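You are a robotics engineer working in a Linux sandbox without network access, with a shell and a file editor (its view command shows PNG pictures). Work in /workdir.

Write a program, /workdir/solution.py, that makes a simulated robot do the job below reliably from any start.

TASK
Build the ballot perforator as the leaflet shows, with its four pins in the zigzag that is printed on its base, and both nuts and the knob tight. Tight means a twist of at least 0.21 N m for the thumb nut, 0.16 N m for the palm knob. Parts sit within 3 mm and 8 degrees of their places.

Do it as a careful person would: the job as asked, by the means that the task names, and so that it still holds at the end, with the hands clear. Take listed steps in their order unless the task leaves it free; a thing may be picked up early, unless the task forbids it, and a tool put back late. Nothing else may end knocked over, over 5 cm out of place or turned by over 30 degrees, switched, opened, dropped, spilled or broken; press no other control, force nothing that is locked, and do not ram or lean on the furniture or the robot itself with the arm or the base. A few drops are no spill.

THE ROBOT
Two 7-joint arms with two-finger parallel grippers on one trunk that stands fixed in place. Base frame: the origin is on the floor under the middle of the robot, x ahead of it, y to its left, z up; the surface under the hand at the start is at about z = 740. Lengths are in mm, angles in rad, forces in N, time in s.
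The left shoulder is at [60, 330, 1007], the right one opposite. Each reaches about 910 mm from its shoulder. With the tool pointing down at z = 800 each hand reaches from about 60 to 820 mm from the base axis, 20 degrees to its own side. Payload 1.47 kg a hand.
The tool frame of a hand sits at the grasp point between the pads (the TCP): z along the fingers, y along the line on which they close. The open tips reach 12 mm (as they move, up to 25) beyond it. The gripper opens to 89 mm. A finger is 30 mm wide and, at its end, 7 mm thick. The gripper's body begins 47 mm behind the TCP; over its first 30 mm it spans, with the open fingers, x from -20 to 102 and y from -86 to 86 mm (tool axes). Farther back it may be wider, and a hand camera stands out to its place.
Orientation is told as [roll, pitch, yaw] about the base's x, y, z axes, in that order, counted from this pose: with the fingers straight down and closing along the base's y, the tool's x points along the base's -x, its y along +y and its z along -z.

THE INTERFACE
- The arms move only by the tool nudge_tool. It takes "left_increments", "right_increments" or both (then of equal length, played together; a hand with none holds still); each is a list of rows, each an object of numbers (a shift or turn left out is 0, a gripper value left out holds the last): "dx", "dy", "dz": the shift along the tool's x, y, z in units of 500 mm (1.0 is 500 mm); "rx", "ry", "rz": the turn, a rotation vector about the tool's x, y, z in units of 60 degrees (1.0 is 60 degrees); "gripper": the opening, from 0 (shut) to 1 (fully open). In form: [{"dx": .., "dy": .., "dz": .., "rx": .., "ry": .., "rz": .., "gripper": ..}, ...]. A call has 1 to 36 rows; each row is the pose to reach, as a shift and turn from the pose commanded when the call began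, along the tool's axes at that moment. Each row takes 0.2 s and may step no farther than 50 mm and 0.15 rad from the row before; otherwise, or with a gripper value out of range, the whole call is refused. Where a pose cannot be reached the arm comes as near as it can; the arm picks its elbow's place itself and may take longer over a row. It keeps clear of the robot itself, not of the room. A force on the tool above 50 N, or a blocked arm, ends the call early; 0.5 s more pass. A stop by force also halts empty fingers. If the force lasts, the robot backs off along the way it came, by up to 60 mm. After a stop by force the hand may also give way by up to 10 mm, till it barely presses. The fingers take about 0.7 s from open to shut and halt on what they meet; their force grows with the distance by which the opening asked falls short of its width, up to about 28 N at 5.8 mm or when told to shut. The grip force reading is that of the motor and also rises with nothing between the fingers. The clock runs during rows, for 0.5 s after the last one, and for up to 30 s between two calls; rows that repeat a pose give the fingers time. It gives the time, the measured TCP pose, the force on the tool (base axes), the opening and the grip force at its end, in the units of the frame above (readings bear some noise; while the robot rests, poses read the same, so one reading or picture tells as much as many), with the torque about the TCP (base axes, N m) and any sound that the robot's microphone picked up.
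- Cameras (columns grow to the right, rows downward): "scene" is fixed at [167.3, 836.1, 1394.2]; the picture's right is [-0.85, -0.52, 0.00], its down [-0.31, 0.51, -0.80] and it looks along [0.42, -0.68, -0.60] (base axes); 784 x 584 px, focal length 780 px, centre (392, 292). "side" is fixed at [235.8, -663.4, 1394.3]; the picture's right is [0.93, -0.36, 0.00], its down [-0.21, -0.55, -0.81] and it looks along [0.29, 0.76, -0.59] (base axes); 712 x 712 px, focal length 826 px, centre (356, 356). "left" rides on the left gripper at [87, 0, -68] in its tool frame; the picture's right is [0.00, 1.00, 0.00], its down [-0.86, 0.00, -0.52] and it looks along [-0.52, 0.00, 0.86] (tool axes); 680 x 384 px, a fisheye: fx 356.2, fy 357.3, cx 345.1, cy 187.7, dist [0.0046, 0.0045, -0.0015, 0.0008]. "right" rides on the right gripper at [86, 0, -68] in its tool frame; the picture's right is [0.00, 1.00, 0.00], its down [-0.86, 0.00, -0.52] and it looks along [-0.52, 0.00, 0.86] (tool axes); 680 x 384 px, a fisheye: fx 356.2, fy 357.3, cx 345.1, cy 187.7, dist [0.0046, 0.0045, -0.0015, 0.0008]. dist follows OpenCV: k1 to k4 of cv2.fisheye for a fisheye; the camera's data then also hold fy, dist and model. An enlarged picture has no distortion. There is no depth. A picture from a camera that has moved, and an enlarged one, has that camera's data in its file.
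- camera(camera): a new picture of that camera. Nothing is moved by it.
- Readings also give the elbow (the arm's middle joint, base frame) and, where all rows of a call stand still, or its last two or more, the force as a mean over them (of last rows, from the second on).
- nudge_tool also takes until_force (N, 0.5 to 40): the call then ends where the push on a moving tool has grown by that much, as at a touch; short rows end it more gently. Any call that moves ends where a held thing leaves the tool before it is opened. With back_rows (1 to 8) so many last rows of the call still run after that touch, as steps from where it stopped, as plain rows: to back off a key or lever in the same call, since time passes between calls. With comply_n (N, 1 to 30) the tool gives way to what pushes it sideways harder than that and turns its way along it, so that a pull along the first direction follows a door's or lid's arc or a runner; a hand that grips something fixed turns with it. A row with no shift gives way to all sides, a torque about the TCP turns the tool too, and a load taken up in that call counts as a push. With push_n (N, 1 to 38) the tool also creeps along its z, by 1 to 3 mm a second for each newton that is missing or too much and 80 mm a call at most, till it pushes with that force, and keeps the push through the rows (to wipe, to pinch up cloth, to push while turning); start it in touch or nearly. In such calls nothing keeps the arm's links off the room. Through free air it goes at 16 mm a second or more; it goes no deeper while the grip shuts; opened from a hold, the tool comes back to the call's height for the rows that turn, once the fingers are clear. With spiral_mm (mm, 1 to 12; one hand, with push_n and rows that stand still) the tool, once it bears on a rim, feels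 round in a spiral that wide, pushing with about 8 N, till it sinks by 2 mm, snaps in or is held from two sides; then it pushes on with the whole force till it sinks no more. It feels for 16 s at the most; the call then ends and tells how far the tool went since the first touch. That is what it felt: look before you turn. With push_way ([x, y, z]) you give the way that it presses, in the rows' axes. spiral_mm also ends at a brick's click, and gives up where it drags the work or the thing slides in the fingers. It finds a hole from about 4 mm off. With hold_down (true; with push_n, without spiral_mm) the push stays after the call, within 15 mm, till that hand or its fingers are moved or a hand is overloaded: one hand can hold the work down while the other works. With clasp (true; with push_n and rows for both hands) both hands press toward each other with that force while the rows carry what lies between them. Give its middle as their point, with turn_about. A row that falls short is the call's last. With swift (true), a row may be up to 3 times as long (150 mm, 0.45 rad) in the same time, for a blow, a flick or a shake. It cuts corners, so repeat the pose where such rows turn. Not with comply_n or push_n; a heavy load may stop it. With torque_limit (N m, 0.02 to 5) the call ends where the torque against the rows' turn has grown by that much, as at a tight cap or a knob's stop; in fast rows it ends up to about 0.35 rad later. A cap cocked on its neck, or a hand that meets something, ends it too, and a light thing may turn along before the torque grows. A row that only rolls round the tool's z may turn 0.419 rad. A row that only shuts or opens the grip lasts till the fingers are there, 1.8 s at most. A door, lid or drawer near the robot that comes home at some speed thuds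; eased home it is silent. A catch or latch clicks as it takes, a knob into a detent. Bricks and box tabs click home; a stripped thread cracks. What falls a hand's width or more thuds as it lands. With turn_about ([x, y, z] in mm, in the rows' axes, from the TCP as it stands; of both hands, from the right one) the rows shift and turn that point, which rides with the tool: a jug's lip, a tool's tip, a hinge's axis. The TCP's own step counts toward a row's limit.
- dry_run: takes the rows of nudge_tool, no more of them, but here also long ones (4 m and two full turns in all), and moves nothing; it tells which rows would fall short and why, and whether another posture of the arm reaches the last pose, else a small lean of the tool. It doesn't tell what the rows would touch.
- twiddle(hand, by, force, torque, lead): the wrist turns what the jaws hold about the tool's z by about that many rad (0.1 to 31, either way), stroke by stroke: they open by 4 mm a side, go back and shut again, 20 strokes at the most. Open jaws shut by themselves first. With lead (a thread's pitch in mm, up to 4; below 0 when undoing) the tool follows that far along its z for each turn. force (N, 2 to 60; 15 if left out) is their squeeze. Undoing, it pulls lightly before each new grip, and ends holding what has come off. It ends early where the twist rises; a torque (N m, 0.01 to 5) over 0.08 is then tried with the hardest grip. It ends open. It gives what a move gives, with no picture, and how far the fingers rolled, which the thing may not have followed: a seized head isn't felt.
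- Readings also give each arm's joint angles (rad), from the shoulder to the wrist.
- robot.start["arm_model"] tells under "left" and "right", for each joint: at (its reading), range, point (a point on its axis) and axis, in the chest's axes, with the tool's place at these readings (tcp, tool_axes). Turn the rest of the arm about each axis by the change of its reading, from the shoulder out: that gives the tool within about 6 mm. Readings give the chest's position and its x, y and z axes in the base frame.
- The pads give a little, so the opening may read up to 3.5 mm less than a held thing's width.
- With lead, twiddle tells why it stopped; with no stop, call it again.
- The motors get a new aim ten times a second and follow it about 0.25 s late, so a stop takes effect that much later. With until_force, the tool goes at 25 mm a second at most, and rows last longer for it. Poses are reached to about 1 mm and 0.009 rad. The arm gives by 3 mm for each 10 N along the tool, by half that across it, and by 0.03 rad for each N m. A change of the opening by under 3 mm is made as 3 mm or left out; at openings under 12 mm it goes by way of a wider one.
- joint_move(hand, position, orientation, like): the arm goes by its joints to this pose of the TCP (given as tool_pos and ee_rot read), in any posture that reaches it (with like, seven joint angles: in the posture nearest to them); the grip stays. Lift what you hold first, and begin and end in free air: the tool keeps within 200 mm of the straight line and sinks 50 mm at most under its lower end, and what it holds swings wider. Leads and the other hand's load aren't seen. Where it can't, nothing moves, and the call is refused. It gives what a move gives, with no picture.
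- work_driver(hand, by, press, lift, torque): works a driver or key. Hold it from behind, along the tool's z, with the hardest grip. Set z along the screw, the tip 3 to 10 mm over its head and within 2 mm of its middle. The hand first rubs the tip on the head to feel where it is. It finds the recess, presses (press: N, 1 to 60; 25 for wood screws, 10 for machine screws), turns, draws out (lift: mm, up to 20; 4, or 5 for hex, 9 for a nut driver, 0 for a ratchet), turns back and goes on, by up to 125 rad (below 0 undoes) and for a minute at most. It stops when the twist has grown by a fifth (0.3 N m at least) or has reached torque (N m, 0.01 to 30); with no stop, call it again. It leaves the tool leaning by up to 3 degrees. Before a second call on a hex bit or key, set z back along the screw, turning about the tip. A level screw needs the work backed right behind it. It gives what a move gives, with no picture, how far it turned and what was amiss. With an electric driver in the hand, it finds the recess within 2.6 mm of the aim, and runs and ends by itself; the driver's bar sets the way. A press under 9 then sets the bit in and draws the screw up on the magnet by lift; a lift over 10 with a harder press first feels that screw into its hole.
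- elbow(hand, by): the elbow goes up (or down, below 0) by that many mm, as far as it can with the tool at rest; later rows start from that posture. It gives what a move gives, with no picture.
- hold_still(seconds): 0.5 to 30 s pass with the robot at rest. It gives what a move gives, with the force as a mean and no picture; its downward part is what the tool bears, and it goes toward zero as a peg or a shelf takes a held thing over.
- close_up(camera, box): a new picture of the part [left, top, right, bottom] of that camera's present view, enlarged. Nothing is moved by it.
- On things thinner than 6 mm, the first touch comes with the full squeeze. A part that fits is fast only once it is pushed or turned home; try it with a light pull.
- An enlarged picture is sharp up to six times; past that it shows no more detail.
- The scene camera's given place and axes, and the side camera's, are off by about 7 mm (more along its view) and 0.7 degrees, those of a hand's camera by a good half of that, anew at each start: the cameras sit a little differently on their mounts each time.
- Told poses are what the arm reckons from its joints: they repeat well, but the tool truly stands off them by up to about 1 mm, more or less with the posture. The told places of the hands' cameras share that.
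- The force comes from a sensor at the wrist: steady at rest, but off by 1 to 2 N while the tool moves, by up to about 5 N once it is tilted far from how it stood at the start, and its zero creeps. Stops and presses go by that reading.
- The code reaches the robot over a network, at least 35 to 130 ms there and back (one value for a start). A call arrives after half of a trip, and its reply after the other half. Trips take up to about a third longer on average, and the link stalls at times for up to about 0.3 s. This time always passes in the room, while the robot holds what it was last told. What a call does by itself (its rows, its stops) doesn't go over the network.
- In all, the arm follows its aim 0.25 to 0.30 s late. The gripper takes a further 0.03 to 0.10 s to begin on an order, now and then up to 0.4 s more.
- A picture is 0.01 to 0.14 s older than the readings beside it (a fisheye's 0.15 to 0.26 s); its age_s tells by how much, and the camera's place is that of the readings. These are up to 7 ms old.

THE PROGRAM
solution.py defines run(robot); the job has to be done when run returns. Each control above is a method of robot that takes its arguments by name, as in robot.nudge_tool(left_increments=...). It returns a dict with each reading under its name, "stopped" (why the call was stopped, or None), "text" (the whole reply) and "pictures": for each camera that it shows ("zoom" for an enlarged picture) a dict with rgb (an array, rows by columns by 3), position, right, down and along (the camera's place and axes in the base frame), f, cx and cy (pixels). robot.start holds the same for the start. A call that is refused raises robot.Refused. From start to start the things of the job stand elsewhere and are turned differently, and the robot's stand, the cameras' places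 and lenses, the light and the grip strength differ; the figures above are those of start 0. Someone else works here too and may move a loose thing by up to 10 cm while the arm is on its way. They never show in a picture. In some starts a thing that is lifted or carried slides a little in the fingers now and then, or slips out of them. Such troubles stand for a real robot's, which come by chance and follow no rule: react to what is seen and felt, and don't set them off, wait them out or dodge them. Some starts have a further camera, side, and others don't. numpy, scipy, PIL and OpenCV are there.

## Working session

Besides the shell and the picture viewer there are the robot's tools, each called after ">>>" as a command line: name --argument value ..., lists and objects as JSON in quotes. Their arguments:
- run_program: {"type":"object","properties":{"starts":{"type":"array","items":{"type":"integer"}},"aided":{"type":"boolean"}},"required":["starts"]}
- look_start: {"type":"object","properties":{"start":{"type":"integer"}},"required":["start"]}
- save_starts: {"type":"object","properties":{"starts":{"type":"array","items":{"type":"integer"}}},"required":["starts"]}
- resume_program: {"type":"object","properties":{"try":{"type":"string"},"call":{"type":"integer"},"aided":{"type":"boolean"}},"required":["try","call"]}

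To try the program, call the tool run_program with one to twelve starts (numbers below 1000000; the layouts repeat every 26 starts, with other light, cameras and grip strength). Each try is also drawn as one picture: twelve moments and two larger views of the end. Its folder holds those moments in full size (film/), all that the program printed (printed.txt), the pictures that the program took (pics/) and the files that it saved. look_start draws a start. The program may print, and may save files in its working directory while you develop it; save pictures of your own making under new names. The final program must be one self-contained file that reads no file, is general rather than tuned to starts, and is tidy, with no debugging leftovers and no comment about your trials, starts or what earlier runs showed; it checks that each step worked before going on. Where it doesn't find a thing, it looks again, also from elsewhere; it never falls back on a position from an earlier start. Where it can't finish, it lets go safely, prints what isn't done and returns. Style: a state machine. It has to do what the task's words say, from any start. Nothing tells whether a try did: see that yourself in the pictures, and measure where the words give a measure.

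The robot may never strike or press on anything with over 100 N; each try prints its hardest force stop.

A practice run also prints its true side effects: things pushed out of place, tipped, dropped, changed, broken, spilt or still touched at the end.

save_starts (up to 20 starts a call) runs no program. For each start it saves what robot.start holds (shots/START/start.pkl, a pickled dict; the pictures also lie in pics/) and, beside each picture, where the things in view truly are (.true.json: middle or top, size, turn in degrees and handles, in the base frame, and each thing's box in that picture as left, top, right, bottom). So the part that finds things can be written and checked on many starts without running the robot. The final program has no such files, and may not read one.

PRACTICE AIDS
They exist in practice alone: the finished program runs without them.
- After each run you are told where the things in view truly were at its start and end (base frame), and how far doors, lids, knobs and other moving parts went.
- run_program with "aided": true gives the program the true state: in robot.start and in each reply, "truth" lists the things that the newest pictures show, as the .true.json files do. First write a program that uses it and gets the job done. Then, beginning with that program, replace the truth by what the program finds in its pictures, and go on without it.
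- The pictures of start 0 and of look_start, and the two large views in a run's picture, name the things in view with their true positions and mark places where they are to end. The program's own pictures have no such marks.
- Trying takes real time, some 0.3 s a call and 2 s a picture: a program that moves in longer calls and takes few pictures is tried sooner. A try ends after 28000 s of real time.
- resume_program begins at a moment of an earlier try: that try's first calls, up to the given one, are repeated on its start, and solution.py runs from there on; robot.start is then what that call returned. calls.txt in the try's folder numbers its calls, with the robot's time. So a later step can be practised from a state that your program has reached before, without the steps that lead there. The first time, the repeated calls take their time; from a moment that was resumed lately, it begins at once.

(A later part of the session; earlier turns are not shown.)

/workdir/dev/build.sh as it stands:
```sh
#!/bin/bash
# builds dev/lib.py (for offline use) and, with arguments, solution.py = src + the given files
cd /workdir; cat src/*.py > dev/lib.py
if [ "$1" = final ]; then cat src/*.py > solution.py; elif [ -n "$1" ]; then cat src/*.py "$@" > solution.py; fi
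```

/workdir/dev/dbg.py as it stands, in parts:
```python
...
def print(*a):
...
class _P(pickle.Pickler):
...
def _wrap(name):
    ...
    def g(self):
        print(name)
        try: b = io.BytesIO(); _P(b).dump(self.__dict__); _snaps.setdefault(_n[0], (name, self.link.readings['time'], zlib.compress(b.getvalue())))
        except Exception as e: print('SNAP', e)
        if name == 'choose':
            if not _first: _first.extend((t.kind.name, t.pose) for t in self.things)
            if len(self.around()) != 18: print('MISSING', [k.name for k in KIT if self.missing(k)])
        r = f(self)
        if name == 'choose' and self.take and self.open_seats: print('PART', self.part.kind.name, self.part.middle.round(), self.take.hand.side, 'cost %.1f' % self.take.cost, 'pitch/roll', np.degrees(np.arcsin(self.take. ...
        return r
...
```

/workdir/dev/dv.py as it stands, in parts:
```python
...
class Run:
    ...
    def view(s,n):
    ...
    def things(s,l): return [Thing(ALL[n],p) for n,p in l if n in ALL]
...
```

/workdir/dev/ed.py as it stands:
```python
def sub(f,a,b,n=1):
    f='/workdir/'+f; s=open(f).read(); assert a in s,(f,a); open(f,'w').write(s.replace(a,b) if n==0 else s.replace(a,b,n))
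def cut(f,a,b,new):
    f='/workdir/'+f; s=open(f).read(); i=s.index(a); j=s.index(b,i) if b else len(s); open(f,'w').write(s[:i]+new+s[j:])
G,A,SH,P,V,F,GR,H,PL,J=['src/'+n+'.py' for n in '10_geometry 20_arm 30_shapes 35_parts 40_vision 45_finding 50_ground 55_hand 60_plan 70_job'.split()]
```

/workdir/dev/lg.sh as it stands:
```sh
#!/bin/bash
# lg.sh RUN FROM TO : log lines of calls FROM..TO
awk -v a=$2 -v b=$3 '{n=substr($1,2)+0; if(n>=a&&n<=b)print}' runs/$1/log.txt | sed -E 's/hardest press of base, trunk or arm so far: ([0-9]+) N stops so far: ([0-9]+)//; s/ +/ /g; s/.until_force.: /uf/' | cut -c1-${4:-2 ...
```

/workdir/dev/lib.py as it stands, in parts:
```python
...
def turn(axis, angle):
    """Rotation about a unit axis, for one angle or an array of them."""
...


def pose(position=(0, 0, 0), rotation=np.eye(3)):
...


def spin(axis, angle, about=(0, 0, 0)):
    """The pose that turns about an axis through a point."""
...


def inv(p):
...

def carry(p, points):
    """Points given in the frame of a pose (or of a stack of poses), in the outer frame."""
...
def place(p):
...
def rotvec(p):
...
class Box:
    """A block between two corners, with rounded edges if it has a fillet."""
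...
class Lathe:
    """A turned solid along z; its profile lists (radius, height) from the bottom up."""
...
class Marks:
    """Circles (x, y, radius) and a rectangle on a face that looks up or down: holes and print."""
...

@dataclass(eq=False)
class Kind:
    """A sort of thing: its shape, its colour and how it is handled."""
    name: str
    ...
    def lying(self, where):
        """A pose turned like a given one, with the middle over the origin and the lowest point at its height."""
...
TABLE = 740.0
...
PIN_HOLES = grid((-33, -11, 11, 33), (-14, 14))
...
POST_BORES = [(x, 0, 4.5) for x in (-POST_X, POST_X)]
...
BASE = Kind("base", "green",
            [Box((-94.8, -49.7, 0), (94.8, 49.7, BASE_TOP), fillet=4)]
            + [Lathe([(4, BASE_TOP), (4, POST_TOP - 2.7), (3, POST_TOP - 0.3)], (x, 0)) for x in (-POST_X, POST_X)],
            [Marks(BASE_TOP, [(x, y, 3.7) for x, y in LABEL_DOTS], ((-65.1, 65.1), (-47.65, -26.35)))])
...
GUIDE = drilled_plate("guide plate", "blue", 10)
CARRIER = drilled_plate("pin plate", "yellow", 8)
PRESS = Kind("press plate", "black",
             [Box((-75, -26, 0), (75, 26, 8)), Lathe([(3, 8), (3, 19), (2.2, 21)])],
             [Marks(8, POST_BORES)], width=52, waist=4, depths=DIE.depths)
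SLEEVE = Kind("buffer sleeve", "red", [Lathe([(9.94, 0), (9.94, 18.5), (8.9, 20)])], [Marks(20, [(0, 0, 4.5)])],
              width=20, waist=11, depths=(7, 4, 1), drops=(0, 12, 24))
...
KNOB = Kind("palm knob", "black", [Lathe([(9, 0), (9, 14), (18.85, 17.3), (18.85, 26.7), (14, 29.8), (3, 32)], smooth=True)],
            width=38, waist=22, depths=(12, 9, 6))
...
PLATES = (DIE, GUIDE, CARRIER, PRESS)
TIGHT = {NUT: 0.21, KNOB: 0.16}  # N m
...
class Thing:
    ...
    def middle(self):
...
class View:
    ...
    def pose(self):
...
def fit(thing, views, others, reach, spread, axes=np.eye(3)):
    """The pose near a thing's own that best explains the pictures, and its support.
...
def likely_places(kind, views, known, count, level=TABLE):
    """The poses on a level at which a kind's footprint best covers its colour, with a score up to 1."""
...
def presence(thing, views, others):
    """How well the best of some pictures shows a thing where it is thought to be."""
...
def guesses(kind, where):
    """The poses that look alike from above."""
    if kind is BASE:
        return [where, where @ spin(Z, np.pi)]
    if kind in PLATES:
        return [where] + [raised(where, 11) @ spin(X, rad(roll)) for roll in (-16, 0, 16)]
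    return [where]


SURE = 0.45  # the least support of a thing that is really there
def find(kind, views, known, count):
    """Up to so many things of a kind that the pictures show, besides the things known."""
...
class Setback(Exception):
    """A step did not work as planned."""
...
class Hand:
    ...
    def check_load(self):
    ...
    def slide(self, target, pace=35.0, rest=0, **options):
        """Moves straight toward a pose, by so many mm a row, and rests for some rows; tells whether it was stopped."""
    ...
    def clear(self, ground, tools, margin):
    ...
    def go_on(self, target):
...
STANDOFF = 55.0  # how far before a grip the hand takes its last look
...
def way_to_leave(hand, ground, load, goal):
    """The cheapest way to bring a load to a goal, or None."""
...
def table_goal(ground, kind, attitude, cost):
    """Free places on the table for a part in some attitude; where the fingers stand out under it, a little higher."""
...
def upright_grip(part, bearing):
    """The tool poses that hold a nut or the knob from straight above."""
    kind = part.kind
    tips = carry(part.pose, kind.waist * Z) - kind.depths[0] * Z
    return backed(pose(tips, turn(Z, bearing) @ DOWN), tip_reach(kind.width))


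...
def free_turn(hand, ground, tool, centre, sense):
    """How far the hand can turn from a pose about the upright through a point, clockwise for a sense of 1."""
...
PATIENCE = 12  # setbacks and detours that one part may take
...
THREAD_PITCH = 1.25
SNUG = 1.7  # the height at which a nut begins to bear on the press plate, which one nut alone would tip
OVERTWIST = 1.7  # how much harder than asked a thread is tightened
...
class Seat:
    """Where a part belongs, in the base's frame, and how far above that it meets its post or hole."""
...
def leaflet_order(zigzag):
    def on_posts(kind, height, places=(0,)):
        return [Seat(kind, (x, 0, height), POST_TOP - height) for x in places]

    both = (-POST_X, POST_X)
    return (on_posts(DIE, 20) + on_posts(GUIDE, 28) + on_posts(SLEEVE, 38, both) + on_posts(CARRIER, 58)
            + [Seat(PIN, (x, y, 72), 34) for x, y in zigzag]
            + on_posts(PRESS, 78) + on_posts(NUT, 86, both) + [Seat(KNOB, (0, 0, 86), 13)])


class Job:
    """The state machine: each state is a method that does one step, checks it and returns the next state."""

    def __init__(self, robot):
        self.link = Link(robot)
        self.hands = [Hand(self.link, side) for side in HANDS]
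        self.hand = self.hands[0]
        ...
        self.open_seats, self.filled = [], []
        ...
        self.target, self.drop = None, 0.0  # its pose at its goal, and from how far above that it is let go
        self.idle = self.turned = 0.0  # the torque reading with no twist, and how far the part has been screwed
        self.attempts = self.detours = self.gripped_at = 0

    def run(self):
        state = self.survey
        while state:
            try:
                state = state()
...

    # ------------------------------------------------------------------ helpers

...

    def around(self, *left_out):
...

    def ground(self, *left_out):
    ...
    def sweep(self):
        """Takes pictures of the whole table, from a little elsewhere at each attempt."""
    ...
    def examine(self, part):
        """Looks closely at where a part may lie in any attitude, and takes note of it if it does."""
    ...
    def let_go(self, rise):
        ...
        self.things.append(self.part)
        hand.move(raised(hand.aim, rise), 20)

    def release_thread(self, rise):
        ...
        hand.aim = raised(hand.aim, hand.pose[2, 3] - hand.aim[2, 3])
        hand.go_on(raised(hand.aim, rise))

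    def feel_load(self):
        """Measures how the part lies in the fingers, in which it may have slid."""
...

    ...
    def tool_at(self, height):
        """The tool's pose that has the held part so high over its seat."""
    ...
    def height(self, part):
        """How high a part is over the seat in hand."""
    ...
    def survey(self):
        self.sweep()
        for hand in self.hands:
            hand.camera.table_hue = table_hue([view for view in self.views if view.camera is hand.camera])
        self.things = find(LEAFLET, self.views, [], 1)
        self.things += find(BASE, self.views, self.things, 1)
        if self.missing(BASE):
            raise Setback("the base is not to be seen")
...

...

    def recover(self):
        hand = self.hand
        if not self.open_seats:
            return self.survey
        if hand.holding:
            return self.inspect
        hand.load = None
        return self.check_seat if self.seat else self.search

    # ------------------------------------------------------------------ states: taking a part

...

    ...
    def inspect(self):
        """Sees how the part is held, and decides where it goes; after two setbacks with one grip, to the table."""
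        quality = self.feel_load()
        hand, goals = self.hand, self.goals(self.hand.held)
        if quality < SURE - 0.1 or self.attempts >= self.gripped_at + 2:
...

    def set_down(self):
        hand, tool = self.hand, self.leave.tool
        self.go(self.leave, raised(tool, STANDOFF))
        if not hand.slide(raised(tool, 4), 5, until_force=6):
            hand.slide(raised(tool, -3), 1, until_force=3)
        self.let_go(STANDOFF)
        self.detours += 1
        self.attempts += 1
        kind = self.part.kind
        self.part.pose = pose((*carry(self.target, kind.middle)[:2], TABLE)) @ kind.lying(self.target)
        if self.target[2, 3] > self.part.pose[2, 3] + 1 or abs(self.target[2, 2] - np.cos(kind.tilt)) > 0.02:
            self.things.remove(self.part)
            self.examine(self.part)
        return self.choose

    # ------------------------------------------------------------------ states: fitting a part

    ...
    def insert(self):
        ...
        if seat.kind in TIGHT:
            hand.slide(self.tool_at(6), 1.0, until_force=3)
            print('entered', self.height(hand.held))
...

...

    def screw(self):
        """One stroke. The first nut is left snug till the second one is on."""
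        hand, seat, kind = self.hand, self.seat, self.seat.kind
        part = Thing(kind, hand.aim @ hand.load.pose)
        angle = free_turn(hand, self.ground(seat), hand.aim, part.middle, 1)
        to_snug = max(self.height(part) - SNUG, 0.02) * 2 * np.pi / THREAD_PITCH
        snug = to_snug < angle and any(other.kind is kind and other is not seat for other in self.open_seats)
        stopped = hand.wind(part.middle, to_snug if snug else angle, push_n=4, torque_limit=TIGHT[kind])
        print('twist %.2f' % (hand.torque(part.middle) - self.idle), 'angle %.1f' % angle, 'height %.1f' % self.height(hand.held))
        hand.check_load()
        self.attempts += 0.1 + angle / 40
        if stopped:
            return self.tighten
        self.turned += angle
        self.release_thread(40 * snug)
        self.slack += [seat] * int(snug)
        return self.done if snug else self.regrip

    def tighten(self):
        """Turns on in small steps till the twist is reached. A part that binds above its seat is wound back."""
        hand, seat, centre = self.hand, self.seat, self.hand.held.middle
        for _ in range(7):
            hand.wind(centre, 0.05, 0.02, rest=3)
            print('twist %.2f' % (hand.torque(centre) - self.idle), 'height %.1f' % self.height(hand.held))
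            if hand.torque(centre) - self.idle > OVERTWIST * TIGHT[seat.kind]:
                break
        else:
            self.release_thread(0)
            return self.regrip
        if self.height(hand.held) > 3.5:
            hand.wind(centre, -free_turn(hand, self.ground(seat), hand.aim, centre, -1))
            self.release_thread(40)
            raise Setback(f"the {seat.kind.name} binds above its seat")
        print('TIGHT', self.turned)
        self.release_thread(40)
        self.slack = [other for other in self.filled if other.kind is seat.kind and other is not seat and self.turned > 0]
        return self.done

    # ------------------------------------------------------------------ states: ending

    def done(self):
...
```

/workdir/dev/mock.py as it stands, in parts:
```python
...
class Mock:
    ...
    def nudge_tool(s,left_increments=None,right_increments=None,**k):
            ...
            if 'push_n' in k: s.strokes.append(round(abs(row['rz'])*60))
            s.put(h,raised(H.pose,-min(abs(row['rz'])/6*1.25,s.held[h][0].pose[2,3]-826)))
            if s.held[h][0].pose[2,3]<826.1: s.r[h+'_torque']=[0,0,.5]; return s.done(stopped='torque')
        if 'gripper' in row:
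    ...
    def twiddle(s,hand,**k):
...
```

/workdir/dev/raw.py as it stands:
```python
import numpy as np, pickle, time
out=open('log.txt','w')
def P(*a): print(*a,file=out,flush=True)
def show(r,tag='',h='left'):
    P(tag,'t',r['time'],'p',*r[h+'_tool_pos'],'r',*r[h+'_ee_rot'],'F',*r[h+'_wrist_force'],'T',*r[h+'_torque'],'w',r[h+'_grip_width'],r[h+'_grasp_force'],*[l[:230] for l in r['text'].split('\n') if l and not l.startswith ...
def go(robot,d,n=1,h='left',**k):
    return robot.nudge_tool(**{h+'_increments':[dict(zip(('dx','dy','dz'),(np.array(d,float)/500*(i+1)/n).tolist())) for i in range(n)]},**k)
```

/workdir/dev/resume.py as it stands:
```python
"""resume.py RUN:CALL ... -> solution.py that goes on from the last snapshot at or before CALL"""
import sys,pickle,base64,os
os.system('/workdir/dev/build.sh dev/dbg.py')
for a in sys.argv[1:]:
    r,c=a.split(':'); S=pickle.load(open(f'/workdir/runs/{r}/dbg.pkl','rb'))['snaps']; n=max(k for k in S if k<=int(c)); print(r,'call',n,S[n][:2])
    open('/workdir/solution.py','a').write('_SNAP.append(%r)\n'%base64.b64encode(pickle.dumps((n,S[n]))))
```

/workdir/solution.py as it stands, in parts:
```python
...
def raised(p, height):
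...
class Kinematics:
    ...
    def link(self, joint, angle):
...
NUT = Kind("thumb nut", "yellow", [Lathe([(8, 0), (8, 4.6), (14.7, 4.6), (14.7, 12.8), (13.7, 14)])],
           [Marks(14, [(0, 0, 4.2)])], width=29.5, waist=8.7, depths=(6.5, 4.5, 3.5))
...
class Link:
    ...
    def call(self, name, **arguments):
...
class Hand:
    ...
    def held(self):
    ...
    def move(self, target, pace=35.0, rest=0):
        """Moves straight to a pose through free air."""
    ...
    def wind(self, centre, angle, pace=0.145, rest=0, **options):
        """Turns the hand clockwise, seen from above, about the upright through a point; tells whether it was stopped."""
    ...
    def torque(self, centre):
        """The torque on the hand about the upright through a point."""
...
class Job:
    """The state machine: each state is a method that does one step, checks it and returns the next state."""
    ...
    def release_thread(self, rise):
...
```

```bash
cd /workdir; dev/lg.sh 017_start6 613 677 400 | grep nudge | sed -E "s/ nudge//; s/\{[^}]*\}//; s/ p [0-9.]+ [0-9.]+//; s/ T [-0-9.]+ [-0-9.]+/ T/; s/stopped in (row [0-9]+).*/\1/" | awk '{printf "%s%s", $0, (NR%2? " | ":"\n")}' | cut -c1-200; dev/lg.sh 017_start6 615 615 600 | head -1; cd dev; python - <<'E'
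from dv import *
r=Run('017_start6'); last={}
for n,t in r.d['truth']:
    if t['name'] in('thumb nut','palm knob') and (600<n<700 or n>745):
        k=round(t['centre'][0]/30)
        if last.get(k)!=t['yaw']: print(n,k,t['yaw'],end='; '); last[k]=t['yaw']
print()
r=Run('015_start6')
for th in (8,9,10):
    K=Kind("press plate","black",[Box((-75,-26,0),(75,26,th)),Lathe([(3,th),(3,19),(2.2,21)])],[Marks(th,POST_BORES)],width=52); out=[]
    for n in sorted({f['n'] for f in r.fits if f['kind']=='press plate'}):
        f=max((f for f in r.fits if f['n']==n),key=lambda f:f['q']); w,q=fit(Thing(K,f['pose']),[r.view(n)],r.things(f['others']),4,(2,2,2,1,1,1)); out.append('%d: %.2f z%.1f'%(n,q,w[2,3]))
    print(th,*out)
E
```

```text
#613 r 1  852.9 F -0.1 -0.8 1.2 w 38.9 0.4 | #614 r 1 853.6 F -1.0 -1.4 2.4 w 29.6 28.0
#615 r 33  853.2 F -0.4 1.0 0.1 T -0.16 j7 0.695 w 28.7 28.1 row 24 | #616 r 6 853.2 F -1.5 -2.1 1.4 T 0.11 j7 0.735 w 28.7 27.6
#617 r 6 853.2 F -0.7 -0.6 0.2 T 0.09 j7 0.78 w 28.7 27.9 | #618 r 6 853.2 F -0.6 -1.2 0.0 T 0.09 j7 0.826 w 28.7 27.7
#619 r 6 853.2 F -0.4 -1.0 0.1 T 0.13 j7 0.874 w 28.7 28.1 | #620 r 6 853.2 F -0.3 -0.6 0.3 T 0.09 j7 0.922 w 28.7 28.3
#621 r 6 853.2 F -0.4 -0.8 0.3 T 0.13 j7 0.97 w 28.7 27.5 | #622 r 6 853.2 F -0.4 -1.1 0.1 T 0.14 j7 1.016 w 28.7 27.7
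#623 r 1 853.1 F -0.6 -1.1 -0.1 w 38.0 0.0 | #625 r 22 853.1 F -0.2 -0.7 -0.1 T 0.03 j7 -1.906 w 38.0 0.0
#627 r 1  854.3 F -0.5 -0.7 0.1 w 38.0 0.0 | #628 r 1 854.3 F -0.6 0.1 0.0 w 28.7 27.8
#629 r 29  854.3 F -0.6 0.9 0.1 T -0.12 j7 -1.894 w 28.7 27.6 row 2 | #630 r 6 854.2 F -1.2 -2.1 1.3 T 0.25 j7 -1.857 w 28.7 28.2
#631 r 6 854.1 F 0.1 0.9 -0.2 T 0.24 j7 -1.815 w 29.3 28.0 | #632 r 6 854.1 F -0.3 -0.9 0.5 T 0.23 j7 -1.77 w 29.3 28.0
#633 r 6 854.0 F -0.3 -0.5 0.0 T 0.23 j7 -1.723 w 29.3 28.5 | #634 r 6 853.9 F 0.1 0.3 0.0 T 0.33 j7 -1.679 w 29.3 27.9
#635 r 6 853.9 F 0.1 0.2 0.2 T 0.29 j7 -1.632 w 29.3 28.1 | #636 r 6 853.8 F 0.0 -0.4 0.0 T 0.26 j7 -1.585 w 29.3 27.4
#637 r 1 854.5 F -0.2 -0.6 -0.2 w 38.0 0.1 | #639 r 4 854.7 F -0.3 -0.5 -0.3 T 0.03 j7 -2.056 w 38.3 0.0
#641 r 1  854.7 F -0.2 -0.6 -0.2 w 38.0 0.0 | #642 r 1 854.6 F -1.1 -2.1 1.2 w 29.3 27.9
#643 r 29  854.1 F -0.1 0.4 -0.3 T -0.09 j7 -2.033 w 29.3 27.8 row 2 | #644 r 6 854.0 F 0.3 1.5 -0.2 T 0.29 j7 -2.005 w 29.3 27.9
#645 r 6 853.8 F -0.2 -0.9 0.0 T 0.27 j7 -1.96 w 29.3 28.1 | #646 r 6 853.7 F 0.0 1.3 -1.4 T 0.29 j7 -1.918 w 29.6 27.8
#647 r 6 853.6 F 0.3 1.1 -1.8 T 0.25 j7 -1.873 w 29.6 28.0 | #648 r 6 853.6 F -0.4 0.7 -0.5 T 0.15 j7 -1.82 w 29.9 27.8
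#649 r 6 853.6 F 0.3 1.2 -1.7 T 0.25 j7 -1.778 w 29.9 27.9 | #650 r 6 853.6 F 0.0 2.4 -0.9 T 0.16 j7 -1.731 w 29.6 28.0
#651 r 1 854.6 F -0.4 -0.6 -0.2 w 38.9 0.1 | #653 r 4 854.5 F 0.0 -0.1 0.1 T 0.01 j7 -2.203 w 38.9 0.1
#655 r 1  853.2 F -0.4 -0.5 -0.1 w 38.9 0.1 | #656 r 1 853.4 F -0.7 -1.5 1.3 w 29.6 27.3
#657 r 33  853.1 F 0.0 -0.8 0.0 T -0.29 j7 -1.988 w 28.7 27.7 row 3 | #658 r 6 853.0 F 0.2 -0.2 0.0 T 0.06 j7 -1.951 w 28.7 27.8
#659 r 6 853.0 F -0.4 -0.6 0.3 T 0.14 j7 -1.906 w 28.7 27.5 | #660 r 6 853.0 F -0.4 -0.5 0.0 T 0.14 j7 -1.864 w 28.7 28.8
#661 r 6 853.0 F -2.6 -2.3 0.9 T 0.12 j7 -1.817 w 29.3 28.2 | #662 r 6 853.0 F -0.6 -2.3 1.1 T 0.39 j7 -1.782 w 29.3 28.4
#663 r 1 853.1 F -0.5 -0.6 0.0 w 38.0 0.1 | #664 r 2 893.2 F -0.3 -0.7 -0.2 w 38.0 0.1
#665 r 1 913.2 F -0.2 -0.5 0.0 w 38.0 0.1 | #669 l 2 888.2 F -0.3 -0.1 0.9 w 38.0 0.1
#671 l 33 888.6 F -0.6 0.0 1.3 T 0.02 j7 2.304 w 38.0 0.0 | #673 l 12  854.0 F -0.3 0.4 1.5 w 38.0 0.0
#674 l 1 854.2 F -1.3 0.1 1.8 w 29.9 28.2 | #675 l 33  853.4 F -0.8 0.8 2.4 T -0.2 j7 2.046 w 28.7 27.7 row 3
#676 l 6 853.4 F 1.5 -0.2 1.0 T 0.43 j7 2.011 w 29.3 28.0 | #677 l 1 853.3 F 0.1 0.2 0.9 w 38.0 0.0
#615 r nudge 33 {'push_n': 4, 'torque_limit': 0.21} p 359.4 148.2 853.2 F -0.4 1.0 0.1 T 0.17 -0.11 -0.16 j7 0.695 w 28.7 28.1 stopped in row 24 (right hand): the torque grew by the amount asked; the commanded pose is now the measured one
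603 12 180.0; 603 16 70.0; 603 24 23.0; 610 12 -89.0; 612 12 -88.0; 612 16 73.0; 624 12 79.0; 624 16 76.0; 638 12 62.0; 652 12 56.0; 670 12 44.0; 695 14 144.0; 747 14 173.0; 752 14 -97.0; 
8 416: 0.83 z749.8 422: 0.81 z784.0 426: 0.83 z859.9 435: 0.81 z818.9 758: 0.72 z818.9
9 416: 0.84 z749.0 422: 0.82 z783.0 426: 0.84 z858.8 435: 0.82 z817.8 758: 0.71 z819.7
10 416: 0.86 z748.1 422: 0.82 z781.8 426: 0.82 z857.8 435: 0.81 z816.9 758: 0.71 z817.4
```

```bash
cd /workdir
tail -2 runs/017_start6/calls.txt; cd dev; python resume.py 017_start6:675; cat >> ../solution.py <<'E'
def _yaws(job):
    r=job.link.robot.camera(camera=job.hand.side); _n[0]+=1; T=r.get('truth') or []
    print('YAW',*['%s %s/%s'%(t['name'][-4:],t['centre'][2],t['yaw']) for t in (T.get('things',[]) if isinstance(T,dict) else T) if isinstance(t,dict) and t['name'][-4:] in (' nut','knob','base')])
def _tighten(self):
    hand,seat,centre=self.hand,self.seat,self.hand.held.middle
    for k in range(5):
        out=[]
        for _ in range(6):
            hand.wind(centre,0.06,0.021,rest=0); out.append('%.2f/%.1f'%(hand.torque(centre)-self.idle,hand.opening))
        print('CURVE',*out); _yaws(self)
        if k in (0,3):
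            out=[]
            for _ in range(4): self.link.call('hold_still',seconds=1.0); out.append('%.2f'%(hand.torque(centre)-self.idle))
            print('HOLD',*out)
    self.release_thread(0); 
    r=self.link.call('twiddle',hand=hand.side,by=1.0,torque=0.35,lead=1.0); print('TWIDDLE',[l for l in r['text'].split('\n') if not l.startswith(('left','right','chest','truth'))]); _yaws(self)
    hand.aim=hand.pose; hand.move(raised(hand.aim,40)); self.link.call('hold_still',seconds=20); _yaws(self)
    self.slack=[]
    return self.done
Job.tighten=_tighten
E
```

```text
765 1431.9 s joint_move
766 1433.6 s joint_moveTraceback (most recent call last):
  File "/workdir/dev/resume.py", line 5, in <module>
    r,c=a.split(':'); S=pickle.load(open(f'/workdir/runs/{r}/dbg.pkl','rb'))['snaps']; n=max(k for k in S if k<=int(c)); print(r,'call',n,S[n][:2])
                                                                                         ~~~^^^^^^^^^^^^^^^^^^^^^^^^^^^
ValueError: max() iterable argument is empty
```

>>> resume_program --try "017_start6" --call 675 --aided true

```text
start 6: the program crashed; ended at 1223 s after 0 calls; force stops 0; side effects: pf nut1 is still touched; picture: runs/018_start6/film.png
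truly, at the start (base frame, mm): perforator base middle [419.0, 132.0, 792.0], turned -15.0 degrees; die plate middle [476.0, 472.0, 751.0], turned -45.0 degrees; guide plate middle [668.0, 327.0, 754.0], turned -121.0 degrees; pin plate middle [422.0, -151.0, 744.0], turned -31.0 degrees; press plate middle [617.0, -87.0, 759.0], turned 100.0 degrees; marking pin middle [622.0, 83.0, 745.0], turned 172.0 degrees; marking pin middle [682.0, -227.0, 745.0], turned 116.0 degrees; marking pin middle [794.0, 470.0, 745.0], turned -123.0 degrees; marking pin middle [666.0, 140.0, 745.0], turned 7.0 degrees; buffer sleeve middle [569.0, 123.0, 750.0], turned 179.0 degrees; buffer sleeve middle [459.0, 241.0, 750.0], turned -3.0 degrees; thumb nut middle [830.0, -224.0, 747.0], turned -94.0 degrees; thumb nut middle [582.0, 212.0, 747.0], turned -58.0 degrees; palm knob middle [706.0, -42.0, 756.0], turned 23.0 degrees; plate rest middle [560.0, -92.0, 746.0], turned -117.0 degrees; plate rest middle [595.0, 375.0, 746.0], turned -90.0 degrees
truly, at the end (base frame, mm): perforator base middle [419.0, 132.0, 792.0], turned -15.0 degrees; die plate middle [420.0, 132.0, 764.0], turned 165.0 degrees; guide plate middle [419.0, 132.0, 773.0], turned 165.0 degrees; pin plate middle [420.0, 132.0, 802.0], turned -15.0 degrees; press plate middle [419.0, 132.0, 828.0], turned 165.0 degrees; marking pin middle [391.0, 154.0, 795.0], turned -161.0 degrees; marking pin middle [433.0, 143.0, 795.0], turned -14.0 degrees; thumb nut middle [359.0, 148.0, 835.0], turned 44.0 degrees; thumb nut middle [479.0, 116.0, 835.0], turned 76.0 degrees; palm knob middle [706.0, -42.0, 756.0], turned 23.0 degrees; plate rest middle [560.0, -92.0, 746.0], turned -117.0 degrees; pin block middle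 [730.0, 140.0, 755.0], turned -90.0 degrees; plate rest middle [596.0, 374.0, 746.0], turned -90.0 degrees; leaflet middle [886.0, 219.0, 873.0], turned -90.0 degrees
Traceback (most recent call last):
  File "solution.py", line 1951, in run
    else: job = Job(robot)
                ~~~^^^^^^^
  File "solution.py", line 1396, in __init__
    self.hands = [Hand(self.link, side) for side in HANDS]
                  ~~~~^^^^^^^^^^^^^^^^^
  File "solution.py", line 953, in __init__
    self.lens = start["pictures"][side]
                ~~~~~~~~~~~~~~~~~^^^^^^
KeyError: 'left'
```

```bash
cd /workdir; sed -n '/^def _yaws/,$p' solution.py > /tmp/exp.py; cd dev; python - <<'E'
from ed import *
sub('dev/dbg.py',"_P(b).dump(self.__dict__)","_P(b).dump({k: v for k, v in self.__dict__.items() if k != 'survey'})")
E
python resume.py 015_start6:519; cat /tmp/exp.py >> ../solution.py; cat >> ../solution.py <<'E'
_screw=Job.screw
def _first_state(self):
    Job.screw=_screw
    for s in [s for s in self.open_seats if s.kind is NUT]: self.open_seats.remove(s); self.filled.append(s)
    self.things=[t for t in self.things if t.kind is not NUT]
    for h in self.hands: h.aim=h.pose
    _n[0]=675; self.idle=0.02
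    return self.tighten
Job.screw=_first_state
E
python -c "import ast;ast.parse(open('/workdir/solution.py').read())" && echo ok
```

```text
015_start6 call 519 ('screw', 910.8)
ok
```

>>> resume_program --try "017_start6" --call 675 --aided true

```text
start 6: the program ran to its end; ended at 1587 s after 180 calls; force stops 0; side effects: none; picture: runs/019_start6/film.png
truly, at the start (base frame, mm): perforator base middle [419.0, 132.0, 792.0], turned -15.0 degrees; die plate middle [476.0, 472.0, 751.0], turned -45.0 degrees; guide plate middle [668.0, 327.0, 754.0], turned -121.0 degrees; pin plate middle [422.0, -151.0, 744.0], turned -31.0 degrees; press plate middle [617.0, -87.0, 759.0], turned 100.0 degrees; marking pin middle [622.0, 83.0, 745.0], turned 172.0 degrees; marking pin middle [682.0, -227.0, 745.0], turned 116.0 degrees; marking pin middle [794.0, 470.0, 745.0], turned -123.0 degrees; marking pin middle [666.0, 140.0, 745.0], turned 7.0 degrees; buffer sleeve middle [569.0, 123.0, 750.0], turned 179.0 degrees; buffer sleeve middle [459.0, 241.0, 750.0], turned -3.0 degrees; thumb nut middle [830.0, -224.0, 747.0], turned -94.0 degrees; thumb nut middle [582.0, 212.0, 747.0], turned -58.0 degrees; palm knob middle [706.0, -42.0, 756.0], turned 23.0 degrees; plate rest middle [560.0, -92.0, 746.0], turned -117.0 degrees; plate rest middle [595.0, 375.0, 746.0], turned -90.0 degrees
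truly, at the end (base frame, mm): perforator base middle [419.0, 132.0, 792.0], turned -15.0 degrees; die plate middle [420.0, 132.0, 764.0], turned 165.0 degrees; guide plate middle [419.0, 132.0, 773.0], turned 165.0 degrees; pin plate middle [419.0, 132.0, 802.0], turned -15.0 degrees; press plate middle [419.0, 132.0, 828.0], turned 165.0 degrees; buffer sleeve middle [479.0, 116.0, 788.0], turned -6.0 degrees; thumb nut middle [359.0, 148.0, 835.0], turned 45.0 degrees; thumb nut middle [479.0, 116.0, 834.0], turned 43.0 degrees; palm knob middle [419.0, 132.0, 844.0], turned 145.0 degrees
filled 13 real 734 cpu 12 events 0
```

```bash
cd /workdir; grep -E "CURVE|YAW|HOLD|TWIDDLE|Setback|crack|sound|Error" runs/019_start6/log.txt | cut -c1-400
```

```text
#681 CURVE 0.40/29.3 0.34/29.6 0.25/29.6 0.24/29.9 0.10/29.9 0.15/29.6
#682 YAW base 792.0/-15.0  nut 835.0/44.0  nut 835.0/75.0 knob 756.0/23.0
#686 HOLD -0.01 0.03 -0.09 -0.10
#692 CURVE 0.09/29.6 0.16/29.3 0.11/28.7 0.23/29.3 0.33/29.3 0.15/29.6
#693 YAW base 792.0/-15.0  nut 835.0/45.0  nut 834.0/71.0 knob 756.0/23.0
#699 CURVE 0.20/29.6 0.21/29.6 0.31/29.6 0.14/29.6 0.22/29.6 0.25/29.9
#700 YAW base 792.0/-15.0  nut 835.0/45.0  nut 834.0/57.0 knob 756.0/23.0
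#706 CURVE 0.21/29.9 0.11/29.6 0.09/29.6 0.12/29.3 0.31/28.7 0.18/29.3
#707 YAW base 792.0/-15.0  nut 835.0/45.0  nut 834.0/56.0 knob 756.0/23.0
#711 HOLD 0.05 0.09 0.29 0.05
#717 CURVE 0.17/29.3 0.16/29.3 0.29/29.3 0.35/29.3 0.28/29.6 0.27/29.9
#718 YAW base 792.0/-15.0  nut 835.0/45.0  nut 834.0/44.0 knob 756.0/23.0
#720 TWIDDLE ['time: 1284.9', 'fingers rolled: 0.279', 'strokes: 2', 'stopped: the twist at the wrist rose to the torque asked for']
#721 YAW base 792.0/-15.0  nut 835.0/45.0  nut 834.0/43.0 knob 756.0/23.0
#724 YAW base 792.0/-15.0  nut 835.0/45.0  nut 834.0/43.0 knob 756.0/23.0
#809 CURVE 0.22/37.7 0.27/37.7 0.30/37.7 0.31/37.7 0.66/37.7 0.60/37.7
#810 YAW base 792.0/-15.0  nut 835.0/45.0  nut 834.0/43.0 knob 844.0/144.0
#814 HOLD 0.60 0.49 0.58 0.52
#820 CURVE 0.58/37.7 0.60/37.1 0.64/37.7 0.68/37.7 0.61/37.7 0.54/37.7
#821 YAW base 792.0/-15.0  nut 835.0/45.0  nut 834.0/43.0 knob 844.0/144.0
#827 CURVE 0.59/37.1 0.64/37.1 0.60/37.7 0.63/37.7 0.53/37.7 0.59/37.7
#828 YAW base 792.0/-15.0  nut 835.0/45.0  nut 834.0/43.0 knob 844.0/144.0
#834 CURVE 0.62/37.1 0.67/37.7 0.65/37.7 0.52/37.7 0.58/37.7 0.63/37.1
#835 YAW base 792.0/-15.0  nut 835.0/45.0  nut 834.0/43.0 knob 844.0/144.0
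#839 HOLD 0.63 0.51 0.56 0.58
#845 CURVE 0.68/37.7 0.66/37.7 0.57/37.7 0.57/37.7 0.61/37.1 0.66/37.7
#846 YAW base 792.0/-15.0  nut 835.0/45.0  nut 834.0/43.0 knob 844.0/144.0
#848 TWIDDLE ['time: 1558.8', 'fingers rolled: 0.017', 'strokes: 2', 'stopped: the twist at the wrist rose to the torque asked for']
#849 YAW base 792.0/-15.0  nut 835.0/45.0  nut 834.0/43.0 knob 844.0/145.0
#852 YAW base 792.0/-15.0  nut 835.0/45.0  nut 834.0/43.0 knob 844.0/145.0
```

```bash
cd /workdir; cat dev/raw.py > solution.py; cat >> solution.py <<'E'
def tr(robot):
    r=robot.camera(camera='left'); T=r.get('truth') or []
    return ' '.join('%s %d/%d'%(t['name'][-3:],t['centre'][2],t.get('yaw')) for t in (T.get('things',[]) if isinstance(T,dict) else T) if isinstance(t,dict) and t.get('centre',[0,0,0])[2]>820)
def roll(robot,a,n,**k): return robot.nudge_tool(left_increments=[dict(rz=a/(np.pi/3)*min((i+1)/n,1)) for i in range(n)],**k)
def extra(r): return [l[:100] for l in r['text'].split('\n') if l and not l.startswith(('left','right','chest','time','hardest','stops','truth'))]
def run(robot):
    for s in range(3):
        for k in range(4):
            o=[]
            for j in range(5):
                r=roll(robot,0.21,4); o+=['%.2f/%.1f'%(r['left_torque'][2],r['left_grip_width']),*extra(r)]
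            P(s,r['left_tool_pos'][2],r['left_wrist_force'],*o,tr(robot))
        robot.nudge_tool(left_increments=[dict(gripper=0.43)]); r=roll(robot,-4.19,12); go(robot,(0,0,r['left_tool_pos'][2]-(856.5,854.5,856)[s])); robot.nudge_tool(left_increments=[dict(gripper=0)])
    for t in (0.35,0.5,0.6):
        r=robot.twiddle(hand='left',by=2.0,torque=t,lead=1.25); P(t,*extra(r),r['left_tool_pos'][2],tr(robot))
E
```

```text
(no output)
```

>>> resume_program --try "017_start6" --call 675 --aided true

```text
start 6: the program ran to its end; ended at 1369 s after 90 calls; force stops 0; side effects: none; picture: runs/020_start6/film.png
truly, at the start (base frame, mm): perforator base middle [419.0, 132.0, 792.0], turned -15.0 degrees; die plate middle [476.0, 472.0, 751.0], turned -45.0 degrees; guide plate middle [668.0, 327.0, 754.0], turned -121.0 degrees; pin plate middle [422.0, -151.0, 744.0], turned -31.0 degrees; press plate middle [617.0, -87.0, 759.0], turned 100.0 degrees; marking pin middle [622.0, 83.0, 745.0], turned 172.0 degrees; marking pin middle [682.0, -227.0, 745.0], turned 116.0 degrees; marking pin middle [794.0, 470.0, 745.0], turned -123.0 degrees; marking pin middle [666.0, 140.0, 745.0], turned 7.0 degrees; buffer sleeve middle [569.0, 123.0, 750.0], turned 179.0 degrees; buffer sleeve middle [459.0, 241.0, 750.0], turned -3.0 degrees; thumb nut middle [830.0, -224.0, 747.0], turned -94.0 degrees; thumb nut middle [582.0, 212.0, 747.0], turned -58.0 degrees; palm knob middle [706.0, -42.0, 756.0], turned 23.0 degrees; plate rest middle [560.0, -92.0, 746.0], turned -117.0 degrees; plate rest middle [595.0, 375.0, 746.0], turned -90.0 degrees
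truly, at the end (base frame, mm): perforator base middle [419.0, 132.0, 792.0], turned -15.0 degrees; die plate middle [420.0, 132.0, 764.0], turned 165.0 degrees; guide plate middle [419.0, 132.0, 773.0], turned 165.0 degrees; pin plate middle [420.0, 132.0, 802.0], turned -15.0 degrees; press plate middle [419.0, 132.0, 828.0], turned 165.0 degrees; thumb nut middle [359.0, 148.0, 835.0], turned 45.0 degrees; thumb nut middle [479.0, 116.0, 834.0], turned 62.0 degrees; palm knob middle [706.0, -42.0, 756.0], turned 23.0 degrees; plate rest middle [560.0, -92.0, 746.0], turned -117.0 degrees; pin block middle [730.0, 140.0, 755.0], turned -90.0 degrees; plate rest middle [596.0, 374.0, 746.0], turned -90.0 degrees; leaflet middle [886.0, 219.0, 873.0], turned -90.0 degrees
```

```bash
cd /workdir; cat runs/020_start6/log.txt | cut -c1-250
```

```text
0 853.2 [-0.6, -0.5, 1.4] 0.26/29.9 0.09/29.6 0.34/29.6 0.15/29.6 0.30/28.7 ate 828/165 nut 835/44 nut 835/75 let 873/-90
0 853.1 [-0.3, -0.3, 1.2] 0.28/29.9 0.03/29.6 0.34/29.6 0.12/29.9 0.24/28.7 ate 828/165 nut 835/44 nut 835/74 let 873/-90
0 853.0 [-0.5, 0.4, 1.2] 0.15/29.6 0.13/29.6 0.40/29.3 0.18/29.9 0.14/29.3 ate 828/165 nut 835/45 nut 835/72 let 873/-90
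0 853.0 [0.0, 0.0, 1.1] 0.36/29.6 0.16/29.9 0.25/28.7 0.30/29.6 0.13/29.6 ate 828/165 nut 835/45 nut 835/66 let 873/-90
1 856.0 [0.2, -0.1, 1.2] 0.39/29.3 0.26/29.9 0.12/29.3 0.34/29.6 0.15/29.6 ate 828/165 nut 835/45 nut 835/66 let 873/-90
1 855.8 [-0.6, 0.6, 0.9] 0.46/29.3 0.25/29.9 0.06/29.3 0.31/29.6 0.15/29.6 ate 828/165 nut 835/45 nut 835/65 let 873/-90
1 855.7 [-0.2, 0.2, 0.7] 0.45/29.3 0.25/29.9 0.04/29.3 0.33/29.6 0.12/29.6 ate 828/165 nut 835/45 nut 835/65 let 873/-90
1 855.7 [-0.4, 0.3, 1.7] 0.39/29.3 0.21/29.9 0.04/29.3 0.35/29.6 0.18/29.6 ate 828/165 nut 835/45 nut 835/65 let 873/-90
2 853.4 [-2.1, -1.0, 0.8] 0.29/29.3 0.24/29.9 0.03/29.3 0.33/29.6 0.18/29.6 ate 828/165 nut 835/45 nut 835/64 let 873/-90
2 853.4 [0.0, -0.4, -2.1] 0.37/29.3 0.09/29.9 -0.06/29.3 0.20/29.6 0.19/29.6 ate 828/165 nut 835/45 nut 835/64 let 873/-90
2 853.3 [0.0, -0.3, -2.8] 0.35/29.3 0.29/29.9 0.10/29.3 0.32/29.6 0.17/29.6 ate 828/165 nut 835/45 nut 835/63 let 873/-90
2 853.4 [-0.7, -2.4, -2.9] 0.31/28.7 0.27/29.9 0.07/29.3 0.35/29.6 0.17/29.6 ate 828/165 nut 835/45 nut 835/63 let 873/-90
0.35 fingers rolled: 1.187 strokes: 4 stopped: the twist at the wrist rose to the torque asked for 855.2 ate 828/165 nut 835/45 nut 835/63 let 873/-90
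0.5 fingers rolled: 2.007 strokes: 2 855.3 ate 828/165 nut 835/45 nut 835/63 let 873/-90
0.6 fingers rolled: 2.007 strokes: 2 854.4 ate 828/165 nut 835/45 nut 834/62 let 873/-90
```

```bash
cd /workdir
cd dev; python - <<'E'
from ed import *
cut(P,'PRESS = Kind(','SLEEVE = Kind','''PRESS = Kind("press plate", "black", [Box((-75, -26, 0), (75, 26, 9.5)), Lathe([(3, 9.5), (3, 19), (2.2, 21)])],
             [Marks(9.5, POST_BORES)], width=52, waist=GUIDE.waist, depths=GUIDE.depths)
''')
sub(PL,"tips = carry(part.pose, kind.waist * Z) - kind.depths[0] * Z","tips = carry(part.pose, (kind.waist - kind.depths[0] + 1.5) * Z)")
sub(J,"on_posts(NUT, 86, both) + [Seat(KNOB, (0, 0, 86), 13)]","on_posts(NUT, 88, both) + [Seat(KNOB, (0, 0, 88), 11)]")
cut(J,"SNUG = 1.7","\n\n@dataclass","")
sub(J,"hand.slide(self.tool_at(6), 1.0, until_force=3)","hand.slide(self.tool_at(4), 1.0, until_force=3)")
sub(J,"        self.idle = self.turned = 0.0  # the torque reading with no twist, and how far the part has been screwed\n","        self.idle = 0.0  # the torque reading with no twist\n")
cut(J,"        while state:\n","    # ------------------------------------------------------------------ helpers",'''        while state and self.attempts <= PATIENCE:
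            try:
                state = state()
            except Setback as setback:
                print(f"Setback: {setback}.")
                self.attempts += 1
                state = self.recover
        self.finish()

''')
sub(J,'''    def feel_load(self):''','''    def withdraw(self):
        """Takes the hand out from among things. A part that is already on its post or in its hole is left there."""
        hand = self.hand
        if not hand.holding:
            hand.load = None
        elif self.seat and self.height(hand.held) < self.seat.lead_in - 3:
            self.let_go(0)
        if not hand.clear(self.ground(), hand.aim, 9):
            hand.slide(raised(hand.aim, 40), 5, until_force=15)

    def lay_down(self):
        hand, tool = self.hand, self.leave.tool
        self.go(self.leave, raised(tool, STANDOFF))
        if not hand.slide(raised(tool, 4), 5, until_force=6):
            hand.slide(raised(tool, -3), 1, until_force=3)
        self.let_go(STANDOFF)

    def feel_load(self):''')
sub(J,"        hand.move(raised(hand.aim, rise), 20)\n","        hand.go_on(raised(hand.aim, rise))\n")
sub(J,'''        self.sweep()
        self.things = [thing for thing in self.things
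''','''        self.sweep()
        if presence(self.base, self.views, self.around()) < SURE:
            for base in find(BASE, self.views, self.around(self.base, *self.filled), 1):
                self.base.pose = base.pose
        self.things = [thing for thing in self.things
''')
cut(J,"    def recover(self):","    # ------------------------------------------------------------------ states: taking",'''    def recover(self):
        """After a setback: finds out how things stand."""
        self.withdraw()
        if not self.open_seats:
            return self.survey
        if self.hand.load:
            return self.inspect
        return self.check_seat if self.seat else self.search

''')
sub(J,'''        quality = self.feel_load()
        hand, goals''','''        quality, self.seat = self.feel_load(), None
        hand, goals''')
cut(J,"    def set_down(self):","    # ------------------------------------------------------------------ states: fitting",'''    def set_down(self):
        """Lays the part on the table. One that may topple is looked at again, and after trouble the whole table is."""
        troubled = self.attempts >= self.gripped_at + 2
        self.lay_down()
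        self.detours += 1
        self.attempts += 1
        kind = self.part.kind
        self.part.pose = pose((*carry(self.target, kind.middle)[:2], TABLE)) @ kind.lying(self.target)
        if self.target[2, 3] > self.part.pose[2, 3] + 1 or abs(self.target[2, 2] - np.cos(kind.tilt)) > 0.02:
            self.things.remove(self.part)
            self.examine(self.part)
        return self.search if troubled else self.choose

''')
cut(J,"    def screw(self):","\n\ndef run(robot)",'''    def screw(self):
        """One stroke. One nut alone would tip the press plate, so the first is only run down till it touches."""
        hand, seat, kind = self.hand, self.seat, self.seat.kind
        part = Thing(kind, hand.aim @ hand.load.pose)
        angle = free_turn(hand, self.ground(seat), hand.aim, part.middle, 1)
        to_seat = max(self.height(part), 0.02) * 2 * np.pi / THREAD_PITCH
        snug = to_seat < angle and any(other.kind is kind and other is not seat for other in self.open_seats)
        stopped = hand.wind(part.middle, to_seat if snug else angle, push_n=3, torque_limit=0.8 * TIGHT[kind])
        print('twist %.2f' % (hand.torque(part.middle) - self.idle), 'angle %.1f' % angle, 'height %.1f' % self.height(hand.held))
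        hand.check_load()
        self.attempts += 0.1 + angle / 40
        if stopped and not snug:
            return self.tighten
        self.release_thread(40 * snug)
        return self.done if snug else self.regrip

    def tighten(self):
        """Turns on in small steps till the twist has been well over the mark several times."""
        hand, seat, centre = self.hand, self.seat, self.hand.held.middle
        twists = [0.0]
        for _ in np.arange(0, min(free_turn(hand, self.ground(seat), hand.aim, centre, 1) + 0.3, 2.2), 0.06):
            hand.wind(centre, 0.06, 0.021)
            twists.append(hand.torque(centre) - self.idle)
            if sum(twist > 1.25 * TIGHT[seat.kind] for twist in twists) > 5 or twists[-1] > 2.5 * TIGHT[seat.kind]:
                print('TIGHT', *['%.2f' % twist for twist in twists[1:]], 'height %.1f' % self.height(hand.held))
                return self.check_thread
            if len(twists) > 8 and max(twists) < 0.5 * TIGHT[seat.kind]:
                break
        print('twists', *['%.2f' % twist for twist in twists[1:]])
        self.release_thread(0)
        return self.regrip

    def check_thread(self):
        """A part that is tight above its seat has bound, and is wound back."""
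        hand, seat, centre = self.hand, self.seat, self.hand.held.middle
        bound = self.height(hand.held) > 2.5
        if bound:
            hand.wind(centre, -free_turn(hand, self.ground(seat), hand.aim, centre, -1))
        self.release_thread(40)
        if bound:
            raise Setback(f"the {seat.kind.name} binds above its seat")
        return self.done

    # ------------------------------------------------------------------ states: ending

    def done(self):
        """Ticks off a seat. Once both nuts are on, each of them is tightened once more."""
        seat, self.seat, self.attempts, self.detours = self.seat, None, 0, 0
        if seat in self.slack:
            self.slack.remove(seat)
        else:
            print(f"Fitted: {seat.kind.name}.")
            self.open_seats.remove(seat)
            self.filled.append(seat)
            self.slack += [seat] if seat.kind is NUT else []
        return self.choose

    def empty_hand(self):
        hand = self.hand
        self.withdraw()
        if hand.load:
            goal = table_goal(self.ground(), hand.load.kind, hand.held.pose, 0)
            self.leave = way_to_leave(hand, self.ground(), hand.load, goal)
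            if self.leave:
                self.lay_down()
            else:
                hand.slide(raised(hand.aim, TABLE - hand.held.middle[2]), 5, until_force=4)
                self.let_go(STANDOFF)

    def finish(self):
        """Lets go safely, takes the hands clear and tells what is not done."""
        for step in [self.empty_hand] + [functools.partial(hand.park, self.ground()) for hand in self.hands]:
            try:
                step()
            except Setback as setback:
                print(f"Setback: {setback}.")
        undone = [f"{seat.kind.name} not tightened" for seat in self.slack] + [f"{seat.kind.name} not fitted" for seat in self.open_seats]
        if undone or not self.filled:
            print(f"Not done: {', '.join(undone) or 'nothing is fitted'}.")
        else:
            print("The perforator is built, with both nuts and the knob tight.")
''')
sub('dev/mock.py',"s.held[h][0].pose[2,3]-826)","s.held[h][0].pose[2,3]-827.6)")
sub('dev/mock.py',"pose[2,3]<826.1","pose[2,3]<827.7")
E
./build.sh; cat > t_base.py <<'E'
from dv import *
r=Run('015_start6'); T=r.things(r.d['things']); B=[t for t in T if t.kind is BASE][0]
N=[n for n,z in r.d['views'].items() if z['by']=='sweep' and n>939]
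for k in range(0,60,15):
    V=[r.view(n) for n in N[k:k+15]]
    F=find(BASE,V,[t for t in T if not t.kind.width and t is not B],1)
    print('%.2f'%presence(B,V,T),[(place(inv(B.pose)@f.pose),np.degrees(rotvec(inv(B.pose)@f.pose)),'%.2f'%presence(f,V,[])) for f in F])
E
OMP_NUM_THREADS=1 python t_base.py & OMP_NUM_THREADS=1 python mock.py 10; wait; for d in ../runs/0{09,1}*; do echo -n "$(grep -ohE ' w [0-9.]+ 2[4-9.]+[0-9.]*| w [0-9.]+ [13][0-9]\.[0-9]' $d/log.txt 2>/dev/null| awk '{print $3}' | sort -n | tail -1) "; done
```

```text
0.81 []
0.78 []
0.80 []
0.81 []
10 filled 13 calls 765 143s relays ['pin83>83', 'pin83>83', 'pin83>83', 'nut0>0', 'nut0>0', 'nob0>0'] strokes 162 ['late [597. 429.] 1.3', 'late [828. 478.] 4.1']  
  28.5 28.4 28.5 28.7 28.1 28.3  28.5 28.7  28.8  28.8 
```

```bash
cd /workdir/dev; python - <<'E'
from ed import *
sub(F,"    if kind is BASE:\n        return [where, where @ spin(Z, np.pi)]","    if kind.name == BASE.name:\n        return [where, where @ spin(Z, np.pi)]")
sub(J,'''class Job:''','''def assembly(filled):
    """The base with the plates that are on it, as one kind of thing."""
    plates = [Box(*(seat.at + np.array([seat.kind.solids[0].hull.min(0), seat.kind.solids[0].hull.max(0)])))
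              for seat in filled if seat.kind in PLATES]
    return Kind(BASE.name, BASE.colour, BASE.solids + plates, BASE.marks)


class Job:''')
sub(J,"for base in find(BASE, self.views, self.around(self.base, *self.filled), 1):","for base in find(assembly(self.filled), self.views, self.around(self.base, *self.filled), 1):")
E
./build.sh; cat > t_base.py <<'E'
from dv import *
r=Run('015_start6'); T=r.things(r.d['things']); B=[t for t in T if t.kind is BASE][0]
N=[n for n,z in r.d['views'].items() if z['by']=='sweep' and n>100]
for k in range(0,60,15):
    K=assembly(leaflet_order(PIN_HOLES[:4])[:13 if k else 2])
    V=[r.view(n) for n in N[k:k+15]]; known=[t for t in T if not t.kind.width and t is not B]
    print([(place(w)[:2].round(),'%.2f'%s) for w,s in likely_places(K,V,known,3)])
    F=find(K,V,known,1)
    print('%.2f'%presence(B,V,T),[(place(inv(B.pose)@f.pose),np.degrees(rotvec(inv(B.pose)@f.pose)),'%.2f'%presence(f,V,[])) for f in F])
E
python t_base.py
```

```text
[]
0.80 []
[(array([422., 132.]), '0.39')]
0.81 [(array([ 0.99, -1.71, -0.79]), array([ 0.08, -0.02,  0.73]), '0.69')]
[(array([422., 130.]), '0.32')]
0.78 [(array([ 1.96, -1.56, -1.1 ]), array([ 0.08, -0.02,  0.51]), '0.69')]
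[(array([420., 132.]), '0.40')]
0.80 [(array([ 1.56, -1.38, -0.64]), array([ 0.08, -0.02,  0.7 ]), '0.71')]
```

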